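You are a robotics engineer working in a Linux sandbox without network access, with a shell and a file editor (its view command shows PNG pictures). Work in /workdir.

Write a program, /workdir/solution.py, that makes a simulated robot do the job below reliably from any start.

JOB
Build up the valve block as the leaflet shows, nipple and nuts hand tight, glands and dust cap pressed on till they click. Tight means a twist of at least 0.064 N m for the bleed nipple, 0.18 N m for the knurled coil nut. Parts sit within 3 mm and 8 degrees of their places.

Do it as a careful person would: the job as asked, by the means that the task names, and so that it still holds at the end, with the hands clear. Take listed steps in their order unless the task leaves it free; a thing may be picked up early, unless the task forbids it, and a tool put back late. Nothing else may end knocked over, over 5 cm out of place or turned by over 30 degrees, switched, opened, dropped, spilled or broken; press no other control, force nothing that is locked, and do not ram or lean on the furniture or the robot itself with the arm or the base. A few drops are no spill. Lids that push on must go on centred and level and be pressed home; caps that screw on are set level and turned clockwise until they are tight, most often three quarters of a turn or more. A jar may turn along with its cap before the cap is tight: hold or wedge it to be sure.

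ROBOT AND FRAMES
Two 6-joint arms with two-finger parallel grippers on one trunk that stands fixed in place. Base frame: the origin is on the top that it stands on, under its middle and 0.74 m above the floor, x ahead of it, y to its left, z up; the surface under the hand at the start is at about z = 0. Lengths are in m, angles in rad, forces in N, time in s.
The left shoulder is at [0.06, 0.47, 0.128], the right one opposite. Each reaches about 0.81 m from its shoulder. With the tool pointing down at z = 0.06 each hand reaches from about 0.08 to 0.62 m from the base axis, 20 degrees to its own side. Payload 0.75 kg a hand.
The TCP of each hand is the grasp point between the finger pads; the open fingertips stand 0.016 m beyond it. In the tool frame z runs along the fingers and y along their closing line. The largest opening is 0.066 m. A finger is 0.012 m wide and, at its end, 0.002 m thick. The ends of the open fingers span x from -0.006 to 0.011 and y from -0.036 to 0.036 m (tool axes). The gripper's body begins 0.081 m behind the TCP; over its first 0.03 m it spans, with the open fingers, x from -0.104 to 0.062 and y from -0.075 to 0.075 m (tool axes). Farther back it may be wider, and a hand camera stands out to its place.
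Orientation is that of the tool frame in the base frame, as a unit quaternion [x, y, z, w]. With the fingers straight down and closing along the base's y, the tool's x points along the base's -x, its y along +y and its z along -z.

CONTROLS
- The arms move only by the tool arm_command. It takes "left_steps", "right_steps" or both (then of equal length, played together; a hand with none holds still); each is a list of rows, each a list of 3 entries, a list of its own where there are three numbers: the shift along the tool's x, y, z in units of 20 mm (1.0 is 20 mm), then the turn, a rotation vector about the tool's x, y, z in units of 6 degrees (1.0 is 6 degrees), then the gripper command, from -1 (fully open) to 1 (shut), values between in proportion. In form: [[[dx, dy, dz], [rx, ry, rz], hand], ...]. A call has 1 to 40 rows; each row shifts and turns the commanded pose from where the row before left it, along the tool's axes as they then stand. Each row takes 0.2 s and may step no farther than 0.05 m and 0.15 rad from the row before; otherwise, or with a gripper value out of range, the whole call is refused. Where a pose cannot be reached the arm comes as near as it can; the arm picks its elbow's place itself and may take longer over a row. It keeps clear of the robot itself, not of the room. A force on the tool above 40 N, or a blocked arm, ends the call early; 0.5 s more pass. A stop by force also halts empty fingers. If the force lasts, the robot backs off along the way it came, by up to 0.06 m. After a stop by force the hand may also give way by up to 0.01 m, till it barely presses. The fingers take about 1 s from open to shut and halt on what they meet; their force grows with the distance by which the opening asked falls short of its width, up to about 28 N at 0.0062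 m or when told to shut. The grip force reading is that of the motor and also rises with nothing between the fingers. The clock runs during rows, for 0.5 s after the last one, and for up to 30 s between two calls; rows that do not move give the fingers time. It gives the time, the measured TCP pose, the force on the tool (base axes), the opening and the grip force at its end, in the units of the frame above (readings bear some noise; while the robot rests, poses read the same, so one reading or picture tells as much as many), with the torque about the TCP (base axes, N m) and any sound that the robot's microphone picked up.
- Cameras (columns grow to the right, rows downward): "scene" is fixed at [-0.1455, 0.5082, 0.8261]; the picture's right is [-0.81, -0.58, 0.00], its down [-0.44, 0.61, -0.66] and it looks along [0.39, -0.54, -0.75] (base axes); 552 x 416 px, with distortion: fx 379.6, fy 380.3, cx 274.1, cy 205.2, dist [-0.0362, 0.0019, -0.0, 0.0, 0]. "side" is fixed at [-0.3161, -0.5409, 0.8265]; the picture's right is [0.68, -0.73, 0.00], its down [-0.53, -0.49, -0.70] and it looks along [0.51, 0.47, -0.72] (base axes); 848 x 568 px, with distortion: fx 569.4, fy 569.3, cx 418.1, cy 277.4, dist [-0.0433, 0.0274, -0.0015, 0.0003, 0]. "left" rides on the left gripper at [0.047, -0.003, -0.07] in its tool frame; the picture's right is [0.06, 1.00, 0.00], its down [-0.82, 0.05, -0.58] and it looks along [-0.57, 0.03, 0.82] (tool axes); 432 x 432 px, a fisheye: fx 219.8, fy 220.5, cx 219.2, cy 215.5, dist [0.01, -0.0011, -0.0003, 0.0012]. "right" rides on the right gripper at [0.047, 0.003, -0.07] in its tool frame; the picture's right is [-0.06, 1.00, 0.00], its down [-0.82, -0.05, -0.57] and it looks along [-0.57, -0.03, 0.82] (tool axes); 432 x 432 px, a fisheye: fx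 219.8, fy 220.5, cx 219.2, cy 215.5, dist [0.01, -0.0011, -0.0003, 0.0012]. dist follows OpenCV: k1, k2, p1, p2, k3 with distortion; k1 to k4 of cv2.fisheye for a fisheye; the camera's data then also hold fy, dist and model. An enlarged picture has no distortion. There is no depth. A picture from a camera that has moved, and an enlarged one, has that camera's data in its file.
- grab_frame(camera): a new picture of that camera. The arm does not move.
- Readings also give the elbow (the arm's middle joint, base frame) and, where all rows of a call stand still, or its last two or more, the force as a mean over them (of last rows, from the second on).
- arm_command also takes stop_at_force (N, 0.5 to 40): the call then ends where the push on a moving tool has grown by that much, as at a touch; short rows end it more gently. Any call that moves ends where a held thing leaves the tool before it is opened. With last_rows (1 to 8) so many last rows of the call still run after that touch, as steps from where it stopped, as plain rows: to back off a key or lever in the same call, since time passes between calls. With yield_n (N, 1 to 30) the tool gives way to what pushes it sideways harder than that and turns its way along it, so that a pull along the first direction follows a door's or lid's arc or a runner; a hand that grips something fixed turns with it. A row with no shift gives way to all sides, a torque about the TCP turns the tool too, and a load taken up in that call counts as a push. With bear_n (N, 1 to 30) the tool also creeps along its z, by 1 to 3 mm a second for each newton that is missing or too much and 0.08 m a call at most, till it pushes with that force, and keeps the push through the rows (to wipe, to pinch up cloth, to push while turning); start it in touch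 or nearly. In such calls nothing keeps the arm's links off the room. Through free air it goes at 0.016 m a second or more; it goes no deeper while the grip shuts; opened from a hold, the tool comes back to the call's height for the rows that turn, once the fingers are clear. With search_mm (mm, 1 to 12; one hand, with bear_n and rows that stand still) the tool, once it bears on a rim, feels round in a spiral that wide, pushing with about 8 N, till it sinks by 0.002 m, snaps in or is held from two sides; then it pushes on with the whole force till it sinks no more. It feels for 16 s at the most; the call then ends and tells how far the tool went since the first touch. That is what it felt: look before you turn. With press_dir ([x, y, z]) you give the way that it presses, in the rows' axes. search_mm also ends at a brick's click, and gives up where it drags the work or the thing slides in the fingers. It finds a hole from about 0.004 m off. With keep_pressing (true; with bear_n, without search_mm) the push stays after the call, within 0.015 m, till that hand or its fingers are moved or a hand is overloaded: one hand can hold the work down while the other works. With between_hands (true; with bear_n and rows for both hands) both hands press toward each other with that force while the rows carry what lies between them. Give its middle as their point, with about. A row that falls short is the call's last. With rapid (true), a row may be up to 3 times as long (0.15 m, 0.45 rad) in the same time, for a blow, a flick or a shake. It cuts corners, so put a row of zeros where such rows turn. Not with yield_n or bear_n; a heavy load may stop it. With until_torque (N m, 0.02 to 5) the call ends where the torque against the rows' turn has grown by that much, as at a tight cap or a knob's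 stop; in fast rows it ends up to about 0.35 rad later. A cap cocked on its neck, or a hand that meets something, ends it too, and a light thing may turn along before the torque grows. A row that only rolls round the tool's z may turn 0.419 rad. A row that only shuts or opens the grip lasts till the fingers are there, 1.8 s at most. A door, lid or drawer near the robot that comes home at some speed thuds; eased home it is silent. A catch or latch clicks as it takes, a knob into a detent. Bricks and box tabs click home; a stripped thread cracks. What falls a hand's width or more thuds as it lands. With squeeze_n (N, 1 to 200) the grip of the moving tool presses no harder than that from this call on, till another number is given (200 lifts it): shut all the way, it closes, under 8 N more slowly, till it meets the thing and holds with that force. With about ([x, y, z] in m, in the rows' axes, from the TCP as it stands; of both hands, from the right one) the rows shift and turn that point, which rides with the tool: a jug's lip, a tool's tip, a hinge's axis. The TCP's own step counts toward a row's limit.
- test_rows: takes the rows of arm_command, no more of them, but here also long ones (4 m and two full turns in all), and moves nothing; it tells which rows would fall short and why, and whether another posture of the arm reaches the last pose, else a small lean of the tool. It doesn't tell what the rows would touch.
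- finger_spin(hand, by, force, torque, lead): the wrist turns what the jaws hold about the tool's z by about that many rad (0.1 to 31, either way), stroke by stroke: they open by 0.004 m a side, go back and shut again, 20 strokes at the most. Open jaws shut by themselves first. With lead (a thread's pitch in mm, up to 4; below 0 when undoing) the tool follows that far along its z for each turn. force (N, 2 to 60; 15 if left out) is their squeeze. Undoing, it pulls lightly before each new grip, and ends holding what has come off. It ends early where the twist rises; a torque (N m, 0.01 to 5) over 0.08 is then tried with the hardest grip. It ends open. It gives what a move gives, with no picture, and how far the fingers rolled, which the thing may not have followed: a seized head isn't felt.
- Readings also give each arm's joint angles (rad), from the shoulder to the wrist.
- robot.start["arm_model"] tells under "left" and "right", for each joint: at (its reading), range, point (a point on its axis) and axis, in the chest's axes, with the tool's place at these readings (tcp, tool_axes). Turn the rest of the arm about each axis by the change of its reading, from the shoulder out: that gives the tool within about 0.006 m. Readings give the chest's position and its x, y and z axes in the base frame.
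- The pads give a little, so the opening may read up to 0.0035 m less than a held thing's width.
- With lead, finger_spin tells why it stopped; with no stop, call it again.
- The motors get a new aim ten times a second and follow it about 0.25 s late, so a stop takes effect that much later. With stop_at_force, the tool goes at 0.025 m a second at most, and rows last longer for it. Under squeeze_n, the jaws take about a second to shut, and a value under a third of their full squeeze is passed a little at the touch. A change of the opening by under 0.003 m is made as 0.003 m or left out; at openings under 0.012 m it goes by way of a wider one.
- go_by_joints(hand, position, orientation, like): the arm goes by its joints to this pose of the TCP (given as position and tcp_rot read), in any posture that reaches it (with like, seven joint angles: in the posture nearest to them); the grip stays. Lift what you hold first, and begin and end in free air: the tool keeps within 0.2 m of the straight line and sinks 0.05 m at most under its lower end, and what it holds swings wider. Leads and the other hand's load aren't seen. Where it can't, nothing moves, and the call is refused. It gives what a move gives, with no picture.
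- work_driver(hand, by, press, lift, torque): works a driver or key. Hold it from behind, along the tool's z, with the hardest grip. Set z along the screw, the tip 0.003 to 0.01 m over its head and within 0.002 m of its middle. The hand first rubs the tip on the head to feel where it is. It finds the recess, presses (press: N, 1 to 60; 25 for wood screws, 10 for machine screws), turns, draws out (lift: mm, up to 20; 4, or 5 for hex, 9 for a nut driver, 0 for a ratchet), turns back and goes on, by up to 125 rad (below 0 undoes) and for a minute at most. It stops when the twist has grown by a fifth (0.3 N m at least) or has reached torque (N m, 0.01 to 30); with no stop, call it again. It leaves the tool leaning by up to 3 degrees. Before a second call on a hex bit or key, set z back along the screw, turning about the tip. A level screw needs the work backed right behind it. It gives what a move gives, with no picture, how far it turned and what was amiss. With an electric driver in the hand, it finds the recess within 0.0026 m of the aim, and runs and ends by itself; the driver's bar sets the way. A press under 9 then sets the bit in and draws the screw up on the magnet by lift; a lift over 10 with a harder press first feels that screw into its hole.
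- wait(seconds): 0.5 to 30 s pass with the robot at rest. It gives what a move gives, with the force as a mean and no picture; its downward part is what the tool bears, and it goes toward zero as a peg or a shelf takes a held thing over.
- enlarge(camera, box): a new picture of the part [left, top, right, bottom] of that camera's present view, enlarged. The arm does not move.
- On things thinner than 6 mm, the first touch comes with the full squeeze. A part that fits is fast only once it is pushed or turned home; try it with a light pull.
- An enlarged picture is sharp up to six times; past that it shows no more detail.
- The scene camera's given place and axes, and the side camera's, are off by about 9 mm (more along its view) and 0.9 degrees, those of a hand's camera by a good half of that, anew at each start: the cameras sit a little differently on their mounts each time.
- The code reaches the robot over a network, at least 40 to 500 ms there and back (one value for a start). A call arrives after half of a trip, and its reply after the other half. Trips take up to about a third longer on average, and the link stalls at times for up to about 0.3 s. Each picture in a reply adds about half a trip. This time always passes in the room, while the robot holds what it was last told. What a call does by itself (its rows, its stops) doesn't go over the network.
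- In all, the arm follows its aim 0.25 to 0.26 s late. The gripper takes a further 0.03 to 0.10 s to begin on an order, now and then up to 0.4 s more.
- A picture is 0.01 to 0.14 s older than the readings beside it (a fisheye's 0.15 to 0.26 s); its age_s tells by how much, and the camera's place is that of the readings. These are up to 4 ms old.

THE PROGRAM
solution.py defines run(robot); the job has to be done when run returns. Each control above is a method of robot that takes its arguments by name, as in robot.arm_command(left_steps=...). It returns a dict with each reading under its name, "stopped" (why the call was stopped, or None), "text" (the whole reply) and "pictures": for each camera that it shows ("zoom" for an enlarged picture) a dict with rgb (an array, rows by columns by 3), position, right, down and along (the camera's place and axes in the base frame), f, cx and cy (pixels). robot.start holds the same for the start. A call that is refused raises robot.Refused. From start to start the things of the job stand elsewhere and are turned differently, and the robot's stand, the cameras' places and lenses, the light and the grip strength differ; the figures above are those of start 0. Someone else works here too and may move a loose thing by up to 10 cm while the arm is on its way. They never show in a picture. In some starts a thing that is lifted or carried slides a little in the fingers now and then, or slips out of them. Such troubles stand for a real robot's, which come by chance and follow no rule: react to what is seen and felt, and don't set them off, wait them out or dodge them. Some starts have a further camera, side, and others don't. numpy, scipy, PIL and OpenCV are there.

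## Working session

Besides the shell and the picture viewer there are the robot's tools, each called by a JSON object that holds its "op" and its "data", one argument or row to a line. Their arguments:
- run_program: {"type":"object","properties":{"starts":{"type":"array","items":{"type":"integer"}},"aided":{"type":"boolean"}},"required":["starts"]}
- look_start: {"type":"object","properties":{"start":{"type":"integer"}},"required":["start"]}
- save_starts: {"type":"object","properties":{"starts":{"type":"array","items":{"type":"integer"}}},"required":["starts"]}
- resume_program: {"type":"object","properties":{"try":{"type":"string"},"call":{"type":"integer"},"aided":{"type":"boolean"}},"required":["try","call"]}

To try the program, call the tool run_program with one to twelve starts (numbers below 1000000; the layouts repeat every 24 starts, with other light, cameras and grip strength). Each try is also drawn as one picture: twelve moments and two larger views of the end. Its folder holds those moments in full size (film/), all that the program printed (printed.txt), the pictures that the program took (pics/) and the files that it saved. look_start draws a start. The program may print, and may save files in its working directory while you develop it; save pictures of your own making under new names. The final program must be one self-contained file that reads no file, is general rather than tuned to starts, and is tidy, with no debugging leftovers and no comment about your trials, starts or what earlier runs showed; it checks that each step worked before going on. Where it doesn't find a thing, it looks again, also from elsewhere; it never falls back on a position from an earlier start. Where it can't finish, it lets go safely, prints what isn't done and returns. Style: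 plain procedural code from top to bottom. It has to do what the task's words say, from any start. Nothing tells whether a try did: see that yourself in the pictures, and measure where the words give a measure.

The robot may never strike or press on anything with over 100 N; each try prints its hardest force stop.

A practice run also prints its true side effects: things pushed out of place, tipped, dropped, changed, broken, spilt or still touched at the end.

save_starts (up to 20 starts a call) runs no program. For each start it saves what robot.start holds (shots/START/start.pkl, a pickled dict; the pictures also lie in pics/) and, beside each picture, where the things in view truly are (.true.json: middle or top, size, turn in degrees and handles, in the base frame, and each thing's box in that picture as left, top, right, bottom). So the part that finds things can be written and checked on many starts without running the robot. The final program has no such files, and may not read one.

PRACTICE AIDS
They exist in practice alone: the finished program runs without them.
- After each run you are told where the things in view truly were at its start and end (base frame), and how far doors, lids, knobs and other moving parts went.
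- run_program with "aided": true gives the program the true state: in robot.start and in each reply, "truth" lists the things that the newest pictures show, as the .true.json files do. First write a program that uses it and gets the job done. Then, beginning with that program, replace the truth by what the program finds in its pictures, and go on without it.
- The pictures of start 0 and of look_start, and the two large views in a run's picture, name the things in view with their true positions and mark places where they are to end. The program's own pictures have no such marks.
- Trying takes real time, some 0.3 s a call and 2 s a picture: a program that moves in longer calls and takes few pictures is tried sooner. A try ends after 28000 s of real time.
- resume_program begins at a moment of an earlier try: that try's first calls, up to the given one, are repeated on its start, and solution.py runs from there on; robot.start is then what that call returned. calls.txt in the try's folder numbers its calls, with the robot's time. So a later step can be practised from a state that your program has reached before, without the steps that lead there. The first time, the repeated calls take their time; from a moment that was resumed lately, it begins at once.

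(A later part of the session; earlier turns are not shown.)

```bash
cd /workdir; cat src/a_geom.py src/b_arm.py
```

```text
"""Builds up the disconnect valve block as its leaflet shows.

Each hand camera is first calibrated on the block. The parts are then looked for on the
table and fitted in the leaflet's order. Every part is measured where it stands, again in
the fingers and once more in its place. Lengths are in m, unless a table says mm.
"""
import re

import cv2
import numpy as np
from scipy.optimize import minimize
from scipy.spatial.transform import Rotation

MM = 0.001
HANDS = ('left', 'right')

# The block's frame lies on the table under its middle, x toward the nipple, y toward the tubes.
BLOCK_HALF = (0.086, 0.050)
BLOCK_TOP = 0.050
TUBE_TOP = 0.102
BORES = [(-0.056, -0.025), (-0.002, -0.025)]
PORTS = [(0.056, -0.025)]
TUBES = [(-0.058, 0.025), (0.0, 0.025), (0.058, 0.025)]

# Sizes in mm from a part's own foot. outline and hole: radius and height of its corners; rings:
# further visible circles; rest: height of its foot where it is laid out; tips: height of the fingertips
# when it is held, waist: where it is held if it has fallen over, width: its width there; mouth and seat: height of its foot over the table when
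# it first meets its place and when it is home; squeeze: the grip in N.
KINDS = {
    'piston': dict(outline=[(12.5, 0), (14.8, 2.5), (14.8, 17.2), (14, 18), (6, 18), (6, 48.5), (4.5, 50)],
                   rings=[(14.8, 6.5), (14.8, 9.5)],
                   rest=0, tips=35, waist=36, width=12, mouth=50, seat=18, squeeze=200, places=BORES),
    'gland': dict(outline=[(14.5, 0), (14.5, 8), (19.1, 8), (19.1, 16), (18.1, 17)], hole=[(6.5, 0), (6.5, 17)],
                  rest=0, tips=9.5, waist=12.5, width=38, mouth=68, seat=43.3, squeeze=200, places=BORES),
    'nipple': dict(outline=[(4.7, 0), (4.7, 9), (7, 9), (7, 20), (6.1, 21), (3.1, 21), (3.1, 24.6), (4.2, 27),
                            (4.2, 28.5), (2.45, 32)],
                   rest=21, tips=11.5, waist=15, width=14, mouth=50, seat=41, squeeze=24, places=PORTS),
    'cap': dict(outline=[(7.2, 0), (7.2, 12), (5.5, 15)], rings=[(5.2, 0)],
                rest=0, tips=4, waist=8, width=14.4, mouth=73, seat=62.3, squeeze=12, places=PORTS),
    'plunger': dict(outline=[(1.7, 0), (5.1, 6), (5.1, 45.1), (4.2, 46)], rings=[(5.1, 30), (5.1, 32)],
                    rest=12, tips=34, waist=38, width=10.2, mouth=102, seat=66, squeeze=200, places=TUBES),
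    'seal': dict(outline=[(13, 0), (14, 1), (14, 4), (13, 5)], hole=[(9.3, 0), (8.5, 0.8), (8.5, 4.2), (9.3, 5)],
                 rest=30.5, tips=-1, waist=2.5, width=28, mouth=102, seat=50.5, squeeze=200, places=TUBES),
    'coil': dict(outline=[(17.6, 0), (19.1, 1.5), (19.1, 38.5), (17.6, 40)],
                 hole=[(9.5, 0), (8.3, 1.2), (8.3, 38.8), (9.5, 40)],
                 rest=0, tips=22, waist=13, width=38, mouth=102, seat=55, squeeze=200, places=TUBES),
    'nut': dict(outline=[(12.3, 0), (13, 0.7), (13, 18.5), (11, 22)], rings=[(8.8, 0)],
                rest=0, tips=4, waist=12, width=26, mouth=102, seat=95, squeeze=200, places=TUBES),
}

# pitch in mm; turn: rad from the thread's start till it is nearly home; twist: N m that count as
# tight, with a margin; flats: rad between the ways to grip it; tips: the fingertips' height in mm.
THREADS = {
    'nipple': dict(pitch=1.0, turn=36, twist=0.12, flats=np.pi / 3, tips=54.5),
    'nut': dict(pitch=1.5, turn=20, twist=0.21, flats=0.01, tips=101.5),
}
CLICKING = ('gland', 'cap')
COIL_TURN = np.radians(2)   # a coil is set this far round, since its nut takes it back a little
LABEL = np.radians(62)          # how far a coil's label reaches to either side, opposite the connector

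ARM = {}
WORLD = {}


class Trouble(Exception):
    """A step could not be done."""


def size_of(kind, name):
    return KINDS[kind][name] * MM


def height_of(kind):
    return KINDS[kind]['outline'][-1][1] * MM


# ---------------------------------------------------------------- frames

def rot(vector):
    return cv2.Rodrigues(np.asarray(vector, float))[0]


def rot_z(angle):
    return rot([0, 0, angle])


def rotvec(matrix):
    return Rotation.from_matrix(matrix).as_rotvec()


def frame(axes, place):
    pose = np.eye(4)
    pose[:3, :3] = axes
    pose[:3, 3] = place
    return pose


def upright(place, yaw=0.0):
    return frame(rot_z(yaw), place)


def inverse(pose):
    return frame(pose[:3, :3].T, -pose[:3, :3].T @ pose[:3, 3])


def apply(pose, points):
    return np.asarray(points) @ pose[:3, :3].T + pose[:3, 3]


def nudged(pose, change):
    return pose @ frame(rot(change[3:]), change[:3])


def shifted(pose, shift):
    return frame(pose[:3, :3], pose[:3, 3] + shift)


def turned(pose, centre, angle):
    return upright(centre, angle) @ upright(-centre) @ pose


def yaw_of(pose):
    return np.arctan2(pose[1, 0] - pose[0, 1], pose[0, 0] + pose[1, 1])


def tilt_of(pose):
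    return np.arccos(np.clip(pose[2, 2], -1, 1))


def wrap(angle, period=2 * np.pi):
    return (angle + period / 2) % period - period / 2


def squared_up(columns):
    u, _, vt = np.linalg.svd(np.array(columns, float).T)
    return u @ vt


# ---------------------------------------------------------------- arms

JOINTS = [0, 1, 3, 4, 5, 6]
SLIDING = np.array([2.5, 11, 7, 2, 3, 2.5]) * 0.001     # how far a moving joint trails its aim, rad
STICKING = np.array([3, 13, 10, 3, 8, 4]) * 0.001       # how far off its aim a joint may rest, rad
STIFFNESS = np.array([43, 265, 227, 10.4, 37, 10.4])    # N m per rad
PAD = np.array([0.003, 0, 0.016])                       # between the fingertips, in the tool frame
WRIST = 0.2                                             # from the TCP back to the wrist's middle
STRETCH = 0.588                                         # from the shoulder to the wrist at the most
FULLY_OPEN = 0.066
RAIL = np.array([(x, y, -0.09) for x in (-0.045, 0, 0.038) for y in np.linspace(-0.075, 0.075, 5)])


def learn_arms(start):
    chest = np.array(start['chest position'])
    for hand in HANDS:
        model = start['arm_model'][hand]
        axes = np.array(model['axis'])[JOINTS]
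        points = np.array(model['point'])[JOINTS] + chest
        tool = frame(squared_up(model['tool_axes']), np.array(model['tcp']) + chest)
        lens = start['pictures'][hand]
        zero = np.array(model['at'])[JOINTS]
        ARM[hand] = dict(zero=zero, axes=axes / np.linalg.norm(axes, axis=1)[:, None], points=points, tool=tool,
                         limits=np.array(model['range'])[JOINTS], shoulder=points[1], side=np.sign(points[1][1]),
                         lens=lens, gains=colour_gains(lens), mount=inverse(tool) @ camera_pose(lens), error=np.zeros(12),
                         q=zero, aim=zero, drift=np.zeros(6), opening=FULLY_OPEN, reply=start, unsure=True)


def forward(hand, q):
    """Gives the tool's pose as it is read at the joint angles q, and its Jacobian."""
    arm = ARM[hand]
    pose = np.eye(4)
    axes, points = np.empty((6, 3)), np.empty((6, 3))
    for i in range(6):
        axes[i] = pose[:3, :3] @ arm['axes'][i]
        points[i] = apply(pose, arm['points'][i])
        turn = rot(arm['axes'][i] * (q[i] - arm['zero'][i]))
        pose = pose @ frame(turn, arm['points'][i] - turn @ arm['points'][i])
    pose = pose @ arm['tool']
    return pose, np.vstack([np.cross(axes, pose[:3, 3] - points).T, axes.T])


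def pose_gap(goal, pose):
    return np.r_[goal[:3, 3] - pose[:3, 3], rotvec(goal[:3, :3] @ pose[:3, :3].T)]


def backward(hand, goal, q):
    """Gives the joint angles near q at which the tool's pose reads as goal."""
    q = np.array(q, float)
    for _ in range(30):
        pose, jacobian = forward(hand, q)
        step = np.linalg.solve(jacobian.T @ jacobian + 1e-6 * np.eye(6), jacobian.T @ pose_gap(goal, pose))
        q += step * min(1, 0.4 / max(np.abs(step).max(), 1e-9))
        q[2] = max(q[2], 0.2)
        if np.abs(step).max() < 1e-5:
            break
    return q


def true_tool(hand, q=None):
    arm = ARM[hand]
    return forward(hand, (arm['q'] if q is None else q) + arm['error'][:6])[0]


def true_mount(hand):
    return nudged(ARM[hand]['mount'], ARM[hand]['error'][6:])


def bearing(hand, place):
    way = np.asarray(place)[:2] - ARM[hand]['shoulder'][:2]
    return np.arctan2(way[1], way[0])


def heading_of(tool):
    return np.arctan2(-tool[0, 1], tool[1, 1])


def roll_of(hand, pose):
    """Gives how far the tool is turned about the vertical, out of the arm's own plane."""
    return wrap(heading_of(pose) - bearing(hand, apply(pose, [0, 0, -WRIST])))


def tool_axes(yaw, lean=0.0):
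    """Gives the axes of a tool that points down, leant about its closing line."""
    return rot_z(yaw) @ np.diag([-1.0, 1, -1]) @ rot([0, lean, 0])


def joints_for(hand, pose, near=None):
    """Gives the joint readings at which the tool truly has this pose."""
    arm = ARM[hand]
    if near is None:
        near = [-arm['side'] * bearing(hand, pose[:3, 3]), 0.2, 1.5, 0, 1.4, arm['side'] * roll_of(hand, pose)]
    return backward(hand, pose, near + arm['error'][:6]) - arm['error'][:6]


def reach_left(hand, pose):
    """Gives the room left before the arm is stretched, meets its own base or is wound up at the wrist, in m."""
    shoulder = ARM[hand]['shoulder']
    stretch = np.linalg.norm(apply(pose, [0, 0, -WRIST]) - shoulder)
    rail = apply(pose, RAIL)
    folded = np.linalg.norm(rail[:, :2] - shoulder[:2], axis=1) - np.where(rail[:, 2] < 0.16, 0.108, 0.085)
    return min(STRETCH - stretch, stretch - 0.125, folded.min(), (2.85 - abs(roll_of(hand, pose))) * 0.1)


def within_reach(hand, pose):
    """Gives the pose, drawn toward the shoulder as far as the arm's length needs."""
    way = apply(pose, [0, 0, -WRIST]) - ARM[hand]['shoulder']
    most = np.sqrt(max((STRETCH - 0.001) ** 2 - way[2] ** 2, 0.01))
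    return shifted(pose, np.r_[way[:2] * min(0, most / np.hypot(*way[:2]) - 1), 0])


def take_reply(hand, reply):
    arm = ARM[hand]
    read = frame(Rotation.from_quat(reply[hand + '_tcp_rot']).as_matrix(), reply[hand + '_position'])
    q = np.array(reply[hand + '_joint angles'])[JOINTS]
    pose, jacobian = forward(hand, q)
    weights = 1 / np.array([0.00006] * 3 + [0.0008] * 3)
    system = np.vstack([jacobian * weights[:, None], np.eye(6) / 0.0004])
    arm['q'] = q + np.linalg.lstsq(system, np.r_[pose_gap(read, pose) * weights, np.zeros(6)], rcond=None)[0]
    arm['reply'] = reply


def sag(hand, q):
    """Gives by how much the joints come to rest beyond their aims under the arm's weight."""
    lever = -forward(hand, q)[1][2]
    return np.array([0, 0.05 * lever[1] - 0.006, 0.035 * lever[2], 0, 0, 0]) + ARM[hand]['drift']


def fix_aim(robot, hand):
    """Makes the pose that the rows count from known again. The hand must be in free air."""
    arm = ARM[hand]
    aim = arm['q'] - sag(hand, arm['q'])
    pose = forward(hand, aim)[0]
    try:
        take_reply(hand, robot.go_by_joints(hand=hand, position=pose[:3, 3].tolist(),
                                            orientation=Rotation.from_matrix(pose[:3, :3]).as_quat().tolist(),
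                                            like=arm['reply'][hand + '_joint angles']))
    except robot.Refused:
        return
    arm['aim'] = aim
    arm['unsure'] = False


def rows_for(hand, aims, longest=0.046, widest=0.14):
    """Turns joint aims into rows. Gives them with the aim that each one ends at."""
    arm = ARM[hand]
    grip = 1 - 2 * arm['opening'] / FULLY_OPEN
    rows, passed, last = [], [], arm['aim']
    pose = forward(hand, last)[0]
    for aim in aims:
        gap = pose_gap(forward(hand, aim)[0], pose)
        turn = max(np.linalg.norm(gap[3:]), np.abs(aim - last).max())
        count = int(max(np.linalg.norm(gap[:3]) / longest, turn / widest)) + 1
        for between in np.linspace(last, aim, count + 1)[1:]:
            after = forward(hand, between)[0]
            step = inverse(pose) @ after
            rows.append([(step[:3, 3] / 0.02).tolist(), (rotvec(step[:3, :3]) / np.radians(6)).tolist(), grip])
            passed.append(between)
            pose = after
        last = aim
    return rows, passed


def play(robot, hand, aims, opening=None, **options):
    """Sends joint aims as rows."""
    arm = ARM[hand]
    if opening is not None:
        arm['opening'] = float(np.clip(opening, 0, FULLY_OPEN))
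    rows, passed = rows_for(hand, aims)
    for first in range(0, len(rows), 40):
        reply = robot.arm_command(**{hand + '_steps': rows[first:first + 40]}, **options)
        take_reply(hand, reply)
        WORLD['clicked'] |= bool(re.search('heard:.*(snap|click)', reply['text']))
        arm['aim'] = passed[first:first + 40][-1]
        if reply['stopped'] or 'out of reach' in reply['text']:
            arm['unsure'] = True
        if reply['stopped']:
            arm['aim'] = arm['q'] - sag(hand, arm['q'])
            raise Trouble(reply['stopped'])


def allowed(robot, hand, pose):
    """Asks the robot whether it would take the tool to this pose and a little nearer to its shoulder."""
    arm = ARM[hand]
    q = joints_for(hand, pose)
    if q[4] < 0.35 or (q < arm['limits'][:, 0] + 0.08).any() or (q > arm['limits'][:, 1] - 0.08).any():
        return False
    inward = arm['shoulder'][:2] - pose[:2, 3]
    middle = [0.24, 0.25 * arm['side'], 0.22]
    poses = [frame(tool_axes(bearing(hand, middle) + roll_of(hand, pose)), middle),
             within_reach(hand, shifted(pose, [0, 0, 0.1])), shifted(pose, np.r_[0.008 * inward / np.hypot(*inward), 0])]
    rows = rows_for(hand, [joints_for(hand, pose) for pose in poses], 0.2, 0.6)[0]
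    text = robot.test_rows(**{hand + '_steps': rows})['text']
    short = re.search(r'fall short: row ([\d, ]+)', text)
    numbers = [int(number) for number in re.findall(r'\d+', short.group(1))] if short else [0]
    return numbers[-1] < len(rows) or numbers[0] < len(rows) - 1 and 'another posture' in text


def straight(hand, start, end, pace=0.03):
    """Gives joint angles from start to end that keep the TCP on a straight line."""
    a, b = forward(hand, start)[0], forward(hand, end)[0]
    turn = max(np.abs(end - start).max(), np.linalg.norm(pose_gap(b, a)[3:]))
    count = int(max(np.linalg.norm(b[:3, 3] - a[:3, 3]) / pace, turn / 0.115)) + 2
    evenly = np.arange(1, count + 1) / count
    way, bend = [], 0
    for share in evenly - 0.5 * np.sin(2 * np.pi * evenly) / (2 * np.pi) * min(1, 6 / count):
        guess = start + (end - start) * share
        pose = frame(forward(hand, guess)[0][:3, :3], a[:3, 3] + (b[:3, 3] - a[:3, 3]) * share)
        way.append(backward(hand, pose, guess + bend))
        bend = way[-1] - guess
    return way


def follow(robot, hand, way, push=0.0, opening=None, **options):
    """Moves through the joint angles of way, ahead of weight and friction, bearing down with push N."""
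    aims, last = [], ARM[hand]['q']
    moving = np.zeros(6)
    for q in way:
        moving = np.clip(moving + (q - last) / 0.003, -1, 1)
        load = -forward(hand, q)[1][2] * push / STIFFNESS
        aims.append(q - sag(hand, q) + SLIDING * np.clip(moving + load / 0.003, -1, 1) + load)
        last = q
    play(robot, hand, aims, opening, **options)


def go(robot, hand, pose, pace=0.03, **options):
    """Moves the tool straight to a pose nearby."""
    q = ARM[hand]['q']
    follow(robot, hand, straight(hand, q, joints_for(hand, pose, q), pace), **options)


def shiver(robot, hand, goal, joints):
    """Frees these joints from friction with a fading shiver about goal, and learns how far off they rest."""
    arm = ARM[hand]
    middle = np.where(joints, goal - sag(hand, goal), arm['aim'])
    swings = [middle + STICKING * joints * size * (-1) ** i for i, size in enumerate(np.linspace(2.0, 0.6, 12))]
    play(robot, hand, swings + [middle])
    note('shiver', hand=hand, q=arm['q'], middle=middle, goal=goal, joints=joints)
    arm['drift'] = np.clip(arm['drift'] + (arm['q'] - goal) * joints * [0.5, 0.7, 0.7, 0.5, 0.5, 0.5], -0.03, 0.03)


def miss_of(hand, goal, point):
    return apply(true_tool(hand), point) - apply(true_tool(hand, goal), point)


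def settle(robot, hand, goal, point, aside, above, tries=3):
    """Brings a point of the tool to within so much of where it is at the joint angles goal."""
    for _ in range(tries):
        miss = miss_of(hand, goal, point)
        if np.hypot(*miss[:2]) < aside and abs(miss[2]) < above:
            break
        shiver(robot, hand, goal, np.ones(6))


def creep(robot, hand, goal, point, aside, above, tries=4):
    """Does the same without shivering, by moving the aims on by what is missing."""
    arm = ARM[hand]
    for _ in range(tries):
        miss = miss_of(hand, goal, point)
        if np.hypot(*miss[:2]) < aside and abs(miss[2]) < above:
            break
        missing = goal - arm['q']
        way = np.sign(missing) * (np.abs(missing) > 0.002)
        ahead = goal - sag(hand, goal) + SLIDING * way
        onward = arm['aim'] + 0.7 * missing * np.abs(way)
        play(robot, hand, [np.where((ahead - onward) * way > 0, ahead, onward)] * 2)


def point_speeds(hand, q, point):
    """Gives where a point of the tool is and how it moves with each joint."""
    pose, jacobian = forward(hand, q + ARM[hand]['error'][:6])
    lever = pose[:3, :3] @ point
    return pose[:3, 3] + lever, jacobian[:3] + np.cross(jacobian[3:].T, lever).T


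def swung_to(hand, q, point, height):
    """Gives the joint angles at which the shoulder alone has brought a point of the tool to this height."""
    q = q.copy()
    for _ in range(3):
        place, speeds = point_speeds(hand, q, point)
        q[1] += (height - place[2]) / speeds[2, 1]
    return q


def take_aim(robot, hand, point, spot, allowed_miss):
    """Bends the wrist till the shoulder alone would bring a point of the tool down on spot. Gives the miss."""
    arm = ARM[hand]
    for attempt in range(9):
        place, speeds = point_speeds(hand, swung_to(hand, arm['q'], point, spot[2]), point)
        missing = (spot - place)[:2]
        if np.linalg.norm(missing) < allowed_miss + 0.00005 * attempt:
            break
        goal = arm['q'].copy()
        goal[3:5] += np.linalg.solve(speeds[:2, 3:5], missing)
        shiver(robot, hand, goal, np.array([0, 0, 0, 1, 1, 0]))
    note('aim', tries=attempt, missing=missing)
    return np.linalg.norm(missing)


def ease(robot, hand):
    """Takes back whatever the hand presses with."""
    q = ARM[hand]['q']
    play(robot, hand, [q - sag(hand, q)] * 2)


def bear_down(robot, hand, force):
    """Presses straight down with about this force, or pulls up if it is below zero."""
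    q = ARM[hand]['q']
    load = -forward(hand, q)[1][2] / STIFFNESS * force
    rest = q - sag(hand, q) + SLIDING * np.sign(load) * (np.abs(load) > 0.001)
    play(robot, hand, [rest + load * share for share in (0.3, 0.55, 0.75, 0.9, 1, 1)])


def set_fingers(robot, hand, opening, **options):
    play(robot, hand, [ARM[hand]['aim']], opening, **options)
    return ARM[hand]['reply'][hand + '_opening']
```

```bash
cd /workdir; cat src/c_vision.py src/d_room.py
```

```text
# ---------------------------------------------------------------- pictures

TABLE_COLOUR = np.array([88, 110, 135])


def colour_gains(picture):
    """Gives the factors that take out a camera's cast, from the table's blue in a picture."""
    pixels = cv2.GaussianBlur(picture['rgb'], (0, 0), 1.5)[10:150, 80:350].reshape(-1, 3) + 1.0
    pixels = pixels[pixels[:, 1] > 45]
    blueness = pixels[:, 2] / pixels[:, 0]
    gains = TABLE_COLOUR / np.median(pixels[blueness > np.percentile(blueness, 70)], axis=0)
    return np.float32(gains / gains[1] ** 0.3)


def camera_pose(picture):
    return frame(squared_up([picture['right'], picture['down'], picture['along']]), picture['position'])


def project(picture, points):
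    """Gives the pixels of points that are given in the camera's frame."""
    middle = [picture['cx'], picture['cy']]
    if picture.get('model') == 'fisheye':
        off = np.hypot(points[:, 0], points[:, 1]) + 1e-12
        angle = np.arctan2(off, points[:, 2])
        bent = angle * np.polyval([*picture['dist'][3::-1], 1], angle ** 2)
        return points[:, :2] * (bent / off)[:, None] * [picture['f'], picture['fy']] + middle
    return picture['f'] * points[:, :2] / np.maximum(points[:, 2:], 1e-4) + middle


def inside(picture, pixels, border=3):
    size = np.array(picture['rgb'].shape[1::-1])
    return ((pixels > border) & (pixels < size - 1 - border)).all(axis=-1)


def unhidden(picture, pixels):
    """Tells which pixels lie in the picture and beside the fingers."""
    seen = inside(picture, pixels)
    u, v = np.round(pixels[seen]).astype(int).T
    seen[seen] = picture['fingers'][v, u] == 0
    return seen


def finger_outline(gap):
    """Gives the corners of the finger on the tool's +y side, for jaws that are gap apart."""
    corners = [(9, 0, 16), (-2, 0, 16), (9, 2.5, 16), (-2, 2.5, 16), (14, 2, -10), (14, 14.5, -10),
               (-15, 3, -20), (-15, 18, -20), (18, 5, -45), (18, 28, -45), (-20, 5, -45), (-20, 28, -45)]
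    return np.array(corners) * MM + [0, gap / 2, 0]


def photograph(robot, hand, box):
    """Takes an enlarged picture and adds the camera's true pose and a mask of the fingers to it."""
    arm = ARM[hand]
    picture = dict(robot.enlarge(camera=hand, box=[int(round(b)) for b in box])['pictures']['zoom'])
    arm['q'] = backward(hand, camera_pose(picture) @ inverse(arm['mount']), arm['q'])
    glare = picture['rgb'].min(axis=2, keepdims=True) > 245
    picture['rgb'] = np.where(glare, 255, np.clip(picture['rgb'] * arm['gains'], 0, 255)).astype(np.uint8)
    picture['q'] = arm['q']
    picture['pose'] = true_tool(hand) @ true_mount(hand)
    picture['soft'] = cv2.GaussianBlur(np.sqrt(picture['rgb'].astype(np.float32)) * 16, (0, 0), 0.9)
    picture['fingers'] = np.zeros(picture['rgb'].shape[:2], np.uint8)
    for side in (1, -1):
        corners = finger_outline(arm['reply'][hand + '_opening']) * [1, side, 1]
        pixels = np.clip(project(picture, apply(inverse(true_mount(hand)), corners)), -9000, 9000)
        cv2.fillConvexPoly(picture['fingers'], cv2.convexHull(pixels.astype(np.int32)), 1)
    return picture


def photograph_around(robot, hand, points, margin):
    """Takes an enlarged picture that holds these points with a margin round them."""
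    local = apply(inverse(true_tool(hand) @ true_mount(hand)), points)
    pixels = project(ARM[hand]['lens'], local)
    low, high = pixels.min(axis=0), pixels.max(axis=0)
    half = (high - low).max() / 2 + margin * ARM[hand]['lens']['f'] / np.linalg.norm(local, axis=1).mean()
    half = np.clip(half, 40, 150)
    middle = np.clip((low + high) / 2, half, np.array(ARM[hand]['lens']['rgb'].shape[1::-1]) - half)
    return photograph(robot, hand, np.r_[middle - half, middle + half])


# An edge model is a function of the eye's place. It gives points on the edges that can be
# seen from there, with the edges' directions, in the thing's own frame.

def circle(x, y, z, radius, count=40):
    angle = np.arange(count) * 2 * np.pi / count
    return (np.c_[x + radius * np.cos(angle), y + radius * np.sin(angle), np.full(count, z)],
            np.c_[-np.sin(angle), np.cos(angle), np.zeros(count)])


UNIT_CIRCLE = circle(0, 0, 0, 1)[0]
CONNECTOR = np.array([(x, y, z) for x in (-7, 7) for y in (18, 28.8) for z in (20, 36)]) * MM


def segment(start, end, count=8):
    start, end = np.array(start, float), np.array(end, float)
    shares = (np.arange(count) + 0.5) / count
    return start + shares[:, None] * (end - start), np.tile((end - start) / np.linalg.norm(end - start), (count, 1))


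def flanks(x, y, low, high, radius, eye, count=8):
    way = eye[:2] - [x, y]
    facing, spread = np.arctan2(way[1], way[0]), np.arccos(min(radius / np.linalg.norm(way), 1))
    return [segment([x + radius * np.cos(a), y + radius * np.sin(a), low],
                    [x + radius * np.cos(a), y + radius * np.sin(a), high], count)
            for a in (facing + spread, facing - spread)]


def hidden(points, eye, posts):
    """Tells which points lie behind upright tubes (x, y, low, high, radius, bore)."""
    behind = np.zeros(len(points), bool)
    way = eye - points
    for x, y, low, high, radius, bore in posts:
        enter, leave = np.sort(np.clip((np.array([[low], [high]]) - points[:, 2]) / (way[:, 2] + 1e-12), 0, 1), axis=0)
        off = points[:, :2] - [x, y]
        nearest = np.clip(-(off * way[:, :2]).sum(1) / ((way[:, :2] ** 2).sum(1) + 1e-12), enter, leave)
        least, first, last = [np.linalg.norm(off + at[:, None] * way[:, :2], axis=1) for at in (nearest, enter, leave)]
        behind |= (leave > enter + 1e-4) & (least < radius) & (np.maximum(first, last) > bore)
    return behind


def visible(edges, eye, posts):
    points, directions = np.vstack([e[0] for e in edges]), np.vstack([e[1] for e in edges])
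    seen = ~hidden(points, eye, posts)
    return points[seen], directions[seen]


def posts_of(kind, foot=(0, 0, 0), grown=-0.00015):
    outline = np.array(KINDS[kind]['outline']) * MM
    bores, heights = np.array(KINDS[kind].get('hole', [(0, 0)])).T * MM
    return [(foot[0], foot[1], foot[2] + a[1], foot[2] + b[1], min(a[0], b[0]) + grown,
             np.interp([a[1], b[1]], heights, bores).max() - grown)
            for a, b in zip(outline, outline[1:]) if b[1] > a[1]]


def key_edges(kind, eye):
    """Gives the edges that show how a part is turned: the nipple's hexagon, the coil's connector and label."""
    if kind == 'coil':
        label = [rot_z(side * LABEL) @ np.array([(0, 0), (-19.1, -19.1), (9, 31)]) * MM for side in (-1, 1)]
        middle = CONNECTOR.mean(axis=0)
        box = [(a, b) for i, a in enumerate(CONNECTOR) for b in CONNECTOR[:i] if (a != b).sum() == 1
               and max(a[1], b[1]) > middle[1] and ((eye - a) * (a - middle) > 0)[a == b].any()]
        return [segment(a, b) for a, b in [*box, *[ends.T for ends in label]]]
    edges = []
    if kind == 'nipple':
        for facing in np.arange(6) * np.pi / 3:
            turn = rot_z(facing) * MM
            edges.append(segment(turn @ [7, -4, 20], turn @ [7, 4, 20], 6))
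            edges.append(segment(turn @ [6.1, -3.5, 21], turn @ [6.1, 3.5, 21], 4))
            if (turn.T @ eye)[0] > 0.01 * MM:
                edges.append(segment(turn @ [7, -4, 9], turn @ [7, 4, 9], 6))
                edges += [segment(turn @ [7, y, 9], turn @ [7, y, 20], 4) for y in (-4.04, 4.04)]
    return edges


def part_model(kind, sunk=-1.0, keyed=True):
    """Gives the edge model of a part that is hidden up to sunk over its foot."""
    outline = [c for c in KINDS[kind]['outline'] if kind != 'nipple' or not 6 < c[0] < 8]
    outline, rings = np.array(outline) * MM, np.array(KINDS[kind].get('hole', []) + KINDS[kind].get('rings', [])) * MM

    def model(eye):
        edges = [circle(0, 0, z, radius, 24 + int(radius / 0.0008)) for radius, z in [*outline, *rings]]
        for a, b in zip(outline, outline[1:]):
            if a[0] == b[0] and b[1] - a[1] > 0.003:
                edges += flanks(0, 0, a[1], b[1], a[0], eye, 3 + int((b[1] - a[1]) / 0.003))
        points, directions = visible(edges + (key_edges(kind, eye) if keyed else []), eye, posts_of(kind))
        return points[points[:, 2] > sunk], directions[points[:, 2] > sunk]
    return model


def block_model(eye):
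    """Gives the edges of the block that the parts fitted so far leave in sight."""
    x, y = BLOCK_HALF
    corners = [(-x, -y, BLOCK_TOP), (x, -y, BLOCK_TOP), (x, y, BLOCK_TOP), (-x, y, BLOCK_TOP)]
    edges = [segment(corners[i - 1], corners[i], 40 if i % 2 else 24) for i in range(4)]
    edges += [circle(*bore, BLOCK_TOP, 0.0155) for bore in BORES] + [circle(*PORTS[0], BLOCK_TOP, 0.0056, 20)]
    posts = []
    for tube in TUBES:
        edges += [circle(*tube, TUBE_TOP - 0.0002, 0.0055, 24)]
        edges += flanks(*tube, BLOCK_TOP + 0.005, TUBE_TOP - 0.003, 0.008, eye)
        posts.append((*tube, BLOCK_TOP, TUBE_TOP - 0.0007, 0.0077, 0))
    for kind, place in WORLD['fitted']:
        posts += posts_of(kind, (*place, KINDS[kind]['seat'] * MM), 0.001)
    return visible(edges, eye, posts)


def edge_normals(picture, pose, points, directions):
    pixels = project(picture, apply(pose, points))
    along = project(picture, apply(pose, points + 1e-4 * directions)) - pixels
    along /= np.linalg.norm(along, axis=1)[:, None] + 1e-12
    return pixels, np.c_[-along[:, 1], along[:, 0]]


def find_edges(picture, pixels, normals, reach):
    """Looks for an edge within reach across each pixel. Gives where it is and whether there is one."""
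    steps = np.arange(-reach - 1, reach + 1.01, 0.5)
    along = np.c_[-normals[:, 1], normals[:, 0]]
    profile = 0
    for aside in (-1.5, 0, 1.5):
        grid = ((pixels + aside * along)[:, None] + steps[None, :, None] * normals[:, None]).astype(np.float32)
        profile = profile + cv2.remap(picture['soft'], grid[..., 0], grid[..., 1], cv2.INTER_LINEAR,
                                      borderMode=cv2.BORDER_REPLICATE) / 3
    steps, slope = steps[1:-1], np.sqrt(((profile[:, 2:] - profile[:, :-2]) ** 2).mean(2))
    peaks = np.zeros_like(slope)
    peaks[:, 1:-1] = slope[:, 1:-1] * ((slope[:, 1:-1] >= slope[:, :-2]) & (slope[:, 1:-1] > slope[:, 2:]))
    liking = np.minimum(peaks, 25) ** 0.7 * np.exp(-0.5 * (steps / (0.6 * reach)) ** 2)
    best, rows = np.clip(liking.argmax(1), 1, len(steps) - 2), np.arange(len(pixels))
    a, b, c = slope[rows, best - 1], slope[rows, best], slope[rows, best + 1]
    offset = steps[best] + 0.25 * np.clip((a - c) / np.minimum(a - 2 * b + c, -1e-6), -1, 1)
    return pixels + offset[:, None] * normals, peaks[rows, best] > 2.5


def edge_maps(soft, full=8.0, spread=3):
    """Gives, for twelve directions across an edge, how clearly such an edge lies near each pixel."""
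    across_x, across_y = cv2.Sobel(soft, cv2.CV_32F, 1, 0) / 8, cv2.Sobel(soft, cv2.CV_32F, 0, 1) / 8
    maps = []
    for angle in np.arange(12) * np.pi / 12:
        cos, sin = np.float32(np.cos(angle)), np.float32(np.sin(angle))
        across = np.linalg.norm(across_x * cos + across_y * sin, axis=2)
        along = np.linalg.norm(across_y * cos - across_x * sin, axis=2)
        clear = cv2.dilate(np.clip((across - 2 * along) / full, 0, 1), np.ones((spread, spread)))
        maps.append(cv2.GaussianBlur(clear, (0, 0), 1.2))
    return maps


def edges_of(picture):
    if 'edges' not in picture:
        picture['edges'] = edge_maps(picture['soft'])
    return picture['edges']


def direction_bins(normals):
    return np.round(np.arctan2(normals[:, 1], normals[:, 0]) / np.pi * 12).astype(int) % 12


def best_shift(picture, pose, model, reach):
    """Slides the model's edges over the picture. Gives the shift in pixels at which they match best."""
    pixels, normals = edge_normals(picture, pose, *model(inverse(pose)[:3, 3]))
    seen = unhidden(picture, pixels)
    maps = [np.pad(m, reach) for m in edges_of(picture)]
    match = np.zeros((2 * reach + 1, 2 * reach + 1), np.float32)
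    for (u, v), k in zip(np.round(pixels[seen]).astype(int), direction_bins(normals[seen])):
        match += maps[k][v:v + 2 * reach + 1, u:u + 2 * reach + 1]
    return np.array(np.unravel_index(match.argmax(), match.shape)[::-1]) - reach


def slid(picture, pose, model, reach, ways):
    """Moves a pose (in the camera's frame) along two of its own directions to the best match."""
    for _ in range(2):
        middle = model(inverse(pose)[:3, 3])[0].mean(axis=0)
        pixels = project(picture, apply(pose, np.vstack([middle, middle + np.array(ways) * MM])))
        amounts = np.linalg.solve((pixels[1:] - pixels[0]).T, best_shift(picture, pose, model, reach))
        pose = pose @ upright(amounts @ np.array(ways) * MM)
        reach = min(reach, 12)
    return pose


def fit(picture, pose, model, doubt, reaches=(6, 4, 3, 2, 2), expected=None):
    """Fits a pose (in the camera's frame) to the edges. Gives it and the share of edges that agree.

    doubt tells how far the pose may lie from the expected one, along and about its own axes.
    """
    expected = pose if expected is None else expected
    prior = np.diag(1 / np.array(doubt) ** 2)
    share = 0.0
    for reach in reaches:
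        points, directions = model(inverse(pose)[:3, 3])
        pixels, normals = edge_normals(picture, pose, points, directions)
        seen = unhidden(picture, pixels)
        if seen.sum() < 15:
            return pose, 0.0
        found, there = find_edges(picture, pixels[seen], normals[seen], reach)
        points, normals, found = points[seen][there], normals[seen][there], found[there]
        for narrowing in (1, 1.5, 2, 2.5):
            misses = [((project(picture, apply(nudged(pose, change), points)) - found) * normals).sum(1)
                      for change in np.vstack([np.zeros(6), np.eye(6) * 1e-5])]
            jacobian = (np.array(misses[1:]) - misses[0]).T / 1e-5
            weights = 1 / (1 + (misses[0] / max(0.5, reach * 0.4 / narrowing)) ** 2) ** 2
            away = inverse(expected) @ pose
            pull = jacobian.T @ (weights * misses[0]) + prior @ np.r_[away[:3, 3], rotvec(away[:3, :3])]
            pose = nudged(pose, -np.linalg.solve(jacobian.T @ (jacobian * weights[:, None]) + prior, pull))
        share = (np.abs(misses[0]) < 1.0).sum() / seen.sum()
    return pose, share


def silhouette(picture, kind, pose):
    """Gives the pixels that a part covers at this pose in the camera's frame."""
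    def filled(pieces):
        mask = np.zeros_like(picture['fingers'])
        for points in pieces:
            pixels = np.clip(project(picture, apply(pose, points)) * 16, -99999, 99999).astype(np.int32)
            cv2.fillConvexPoly(mask, cv2.convexHull(pixels), 1, shift=4)
        return mask

    def rims(name):
        return [UNIT_CIRCLE * radius * MM + [0, 0, height * MM] for radius, height in KINDS[kind].get(name, [(0, 0)])]

    body = filled([np.vstack(pair) for pair in zip(rims('outline'), rims('outline')[1:])] + [CONNECTOR] * (kind == 'coil'))
    return body > filled(rims('hole')[:1]) & filled(rims('hole')[-1:])


def least(cost, count, step):
    """Gives the count values near zero at which cost is least."""
    values = np.zeros(count)
    for size in (step, -step / 3):
        simplex = values + np.vstack([np.zeros(count), np.eye(count) * size])
        values = minimize(cost, values, method='Nelder-Mead', options=dict(initial_simplex=simplex, xatol=0.03, fatol=1)).x
    return values


def top_view(picture, layer, height, corner, size, step):
    """Redraws a layer of the picture as seen from straight above, true for things at this height."""
    x, y = np.meshgrid(corner[0] + np.arange(size[0]) * step, corner[1] + np.arange(size[1]) * step)
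    local = apply(inverse(picture['pose']), np.c_[x.ravel(), y.ravel(), np.full(x.size, height)])
    grid = project(picture, local).astype(np.float32).reshape(*x.shape, 2)
    return cv2.remap(layer, grid[..., 0], grid[..., 1], cv2.INTER_LINEAR)


# ---------------------------------------------------------------- keeping clear

MAST = (np.array([0, 0, 0.087]), np.array([-0.163, 0, 0.571]))
CARRY = 0.128       # a thing or fingertip at this height passes over everything on the table


def box_points(xs, ys, zs, step=14):
    grid = np.meshgrid(*[np.linspace(a, b, int((b - a) / step) + 2) for a, b in (xs, ys)], zs)
    return np.stack(grid, axis=-1).reshape(-1, 3) * MM


BODY = np.vstack([box_points((-28, 28), (-75, 75), (-72, -111)), box_points((-106, -42), (-24, 24), (-88, -150)),
                  box_points((42, 63), (-20, 20), (-56, -95)), box_points((-35, 35), (-35, 35), (-150, -210), 30)])


def hand_points(gap):
    corners = finger_outline(gap)
    finger = np.vstack([corners] + [corners[a] + (corners[b] - corners[a]) * share for share in (0.25, 0.5, 0.75)
                                    for a, b in ((2, 5), (3, 7), (5, 9), (7, 11), (2, 3), (5, 7), (2, 7))])
    return np.vstack([finger, finger * [1, -1, 1], BODY])


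def cylinders_of(kind, pose):
    """Gives upright cylinders (x, y, top, radius) that together hold a part at this pose."""
    corners = np.array(KINDS[kind]['outline'] + [(30, 20), (30, 36)] * (kind == 'coil')) * MM
    if abs(pose[2, 2]) < 0.99:
        corners = np.vstack([corners, (corners[1:] + corners[:-1]) / 2])
    middles = apply(pose, corners[:, 1:] * [0, 0, 1])
    return [(x, y, z + radius * np.sin(tilt_of(pose)), radius + MM) for (x, y, z), radius in zip(middles, corners[:, 0])]


def lowest_of(kind, pose):
    radii, heights = np.array(KINDS[kind]['outline']).T * MM
    return (pose[2, 3] + heights * pose[2, 2] - radii * np.sin(tilt_of(pose))).min()


def standing_things(leave_out=(), skip=None):
    """Gives all that stands on the table or the block as cylinders (x, y, top, radius)."""
    things = [(0, 0, 0.045, 0.047), (0, 0, 0.1, 0.036)]
    for hand in HANDS:
        things += [(*ARM[hand]['shoulder'][:2], 0.02, 0.105), (*ARM[hand]['shoulder'][:2], 0.16, 0.055)]
    things += WORLD['racks']
    for part in WORLD['parts']:
        if part is not skip:
            things += cylinders_of(part['kind'], part['pose'])
    if 'block' in WORLD:
        posts = [(*tube, 0, TUBE_TOP, 0.008, 0) for tube in TUBES]
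        for kind, place in WORLD['fitted']:
            posts += posts_of(kind, (*place, size_of(kind, 'seat')), 0.001)
        things += [(*apply(WORLD['block'], [x, y, 0])[:2], high, radius)
                   for x, y, _, high, radius, _ in posts if (x, y) not in leave_out]
    return np.array(things)


def distance_to(points, things):
    near = things[(things[:, 2] > points[:, 2].min() - 0.03)
                  & (np.linalg.norm(things[:, :2] - points[:, :2].mean(axis=0), axis=1) < things[:, 3] + 0.2)]
    low = points[points[:, 2] < 0.19]
    aside = np.hypot(low[:, None, 0] - near[:, 0], low[:, None, 1] - near[:, 1]) - near[:, 3]
    return np.maximum(aside, low[:, None, 2] - near[:, 2]).min(initial=1.0)


def distance_to_block(points):
    x, y, z = apply(inverse(WORLD['block']), points).T
    return min(np.max([abs(x) - BLOCK_HALF[0], abs(y) - BLOCK_HALF[1], z - BLOCK_TOP], axis=0).min(),
               np.max([abs(x) - 0.117, abs(y) - 0.043, z - 0.009], axis=0).min())


def distance_to_leaflet(points):
    x, y, z = apply(inverse(WORLD['block'] @ WORLD['leaflet']), points).T
    return np.max([0.89 * (0.45 * z - y) - 0.005, abs(x) - 0.22, z - 0.29], axis=0).min()


def clearance(points, things, over_block=False):
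    """Gives how near the hand's points come to the things, the mast, the table, the block and the leaflet."""
    body, way = points[-len(BODY):], MAST[1] - MAST[0]
    along = np.clip((points - MAST[0]) @ way / (way @ way), 0, 1)
    rooms = [distance_to(points, things), body[:, 2].min(),
             np.linalg.norm(points - MAST[0] - along[:, None] * way, axis=1).min() - 0.026]
    if 'block' in WORLD:
        rooms += [distance_to_block(body if over_block else points), distance_to_leaflet(points)]
    return min(rooms)


def discomfort(room):
    """Turns a clearance into a cost that is nil from 25 mm on and steep under 5 mm."""
    return max(0, 0.025 - room) / 0.025 + max(0, 0.005 - room) / 0.001


def travel(robot, hand, goal, hanging=0.0, opening=None):
    """Moves up, across and down to goal by the clearest of a few ways. hanging: a load's depth under the tips."""
    arm = ARM[hand]
    if arm['unsure']:
        go(robot, hand, within_reach(hand, shifted(true_tool(hand), [0, 0, 0.02])))
        fix_aim(robot, hand)
    here, things = true_tool(hand), standing_things()
    points = hand_points(max(arm['reply'][hand + '_opening'], opening or 0))

    def raised(pose):
        return within_reach(hand, shifted(pose, [0, 0, max(0, CARRY + hanging - apply(pose, points)[:, 2].min())]))

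    corners = [arm['q'], joints_for(hand, raised(here), arm['q']), joints_for(hand, raised(goal))]
    corners.append(joints_for(hand, goal, corners[2]))
    a, b = true_tool(hand, corners[1]), true_tool(hand, corners[2])
    detours = [[]]
    for x in (0.2, 0.25):
        for y in (0.1, 0.22):
            for share in (0, 0.5, 1):
                place = [x, y * arm['side'], max(a[2, 3], b[2, 3])]
                roll = roll_of(hand, a) + share * (roll_of(hand, b) - roll_of(hand, a))
                detours.append([joints_for(hand, frame(tool_axes(bearing(hand, place) + roll), place))])
    best = None
    for detour in detours:
        stops = [corners[1], *detour, corners[2]]
        across = [q for start, end in zip(stops, stops[1:]) for q in straight(hand, start, end)]
        rooms = [clearance(apply(true_tool(hand, q), points), things) for q in across]
        shortfall = min(0.008, rooms[0], rooms[-1]) - min(rooms)
        if best is None or shortfall < best[0]:
            best = shortfall, across
        if shortfall < 0.002:
            break
    way = straight(hand, corners[0], corners[1], 0.015) if np.abs(corners[1] - corners[0]).max() > 0.01 else []
    way += best[1]
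    if np.abs(corners[3] - corners[2]).max() > 0.001:
        way += straight(hand, corners[2], corners[3], 0.02)
    follow(robot, hand, way, opening=opening)


def viewpoint(hand, spot, height, aside, liked=None):
    """Gives a clear tool pose whose camera looks down on spot from this height and so far from aside."""
    things, points = standing_things(), hand_points(FULLY_OPEN)
    heading = bearing(hand, spot)
    roll = roll_of(hand, true_tool(hand)) if liked is None else wrap(liked - heading)
    choices = []
    for yaw in heading + np.r_[roll, np.arange(-2.7, 2.71, 0.3)]:
        axes = tool_axes(yaw)
        eye = np.r_[np.asarray(spot)[:2], 0] + rot_z(yaw) @ [-aside, 0, height]
        wanted = frame(axes, eye - axes @ ARM[hand]['mount'][:3, 3])
        pose = within_reach(hand, wanted)
        cramped = reach_left(hand, pose) < 0 or np.linalg.norm(pose[:2, 3] - ARM[hand]['shoulder'][:2]) < 0.15
        cost = discomfort(clearance(apply(pose, points), things)) + 30 * np.linalg.norm(pose[:3, 3] - wanted[:3, 3])
        choices.append((cost + 0.2 * abs(roll_of(hand, pose) - roll) + 50 * cramped, pose))
    return min(choices, key=lambda choice: choice[0])[1]


def park(robot, hand):
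    place = [0.24, 0.41 * ARM[hand]['side'], 0.27]
    roll = np.clip(roll_of(hand, true_tool(hand)), -1, 1)
    travel(robot, hand, frame(tool_axes(bearing(hand, place) + roll), place))


def make_way(robot, hand):
    """Takes the other hand aside before this one works."""
    if WORLD.get('busy') not in (None, hand):
        park(robot, WORLD['busy'])
    WORLD['busy'] = hand
```

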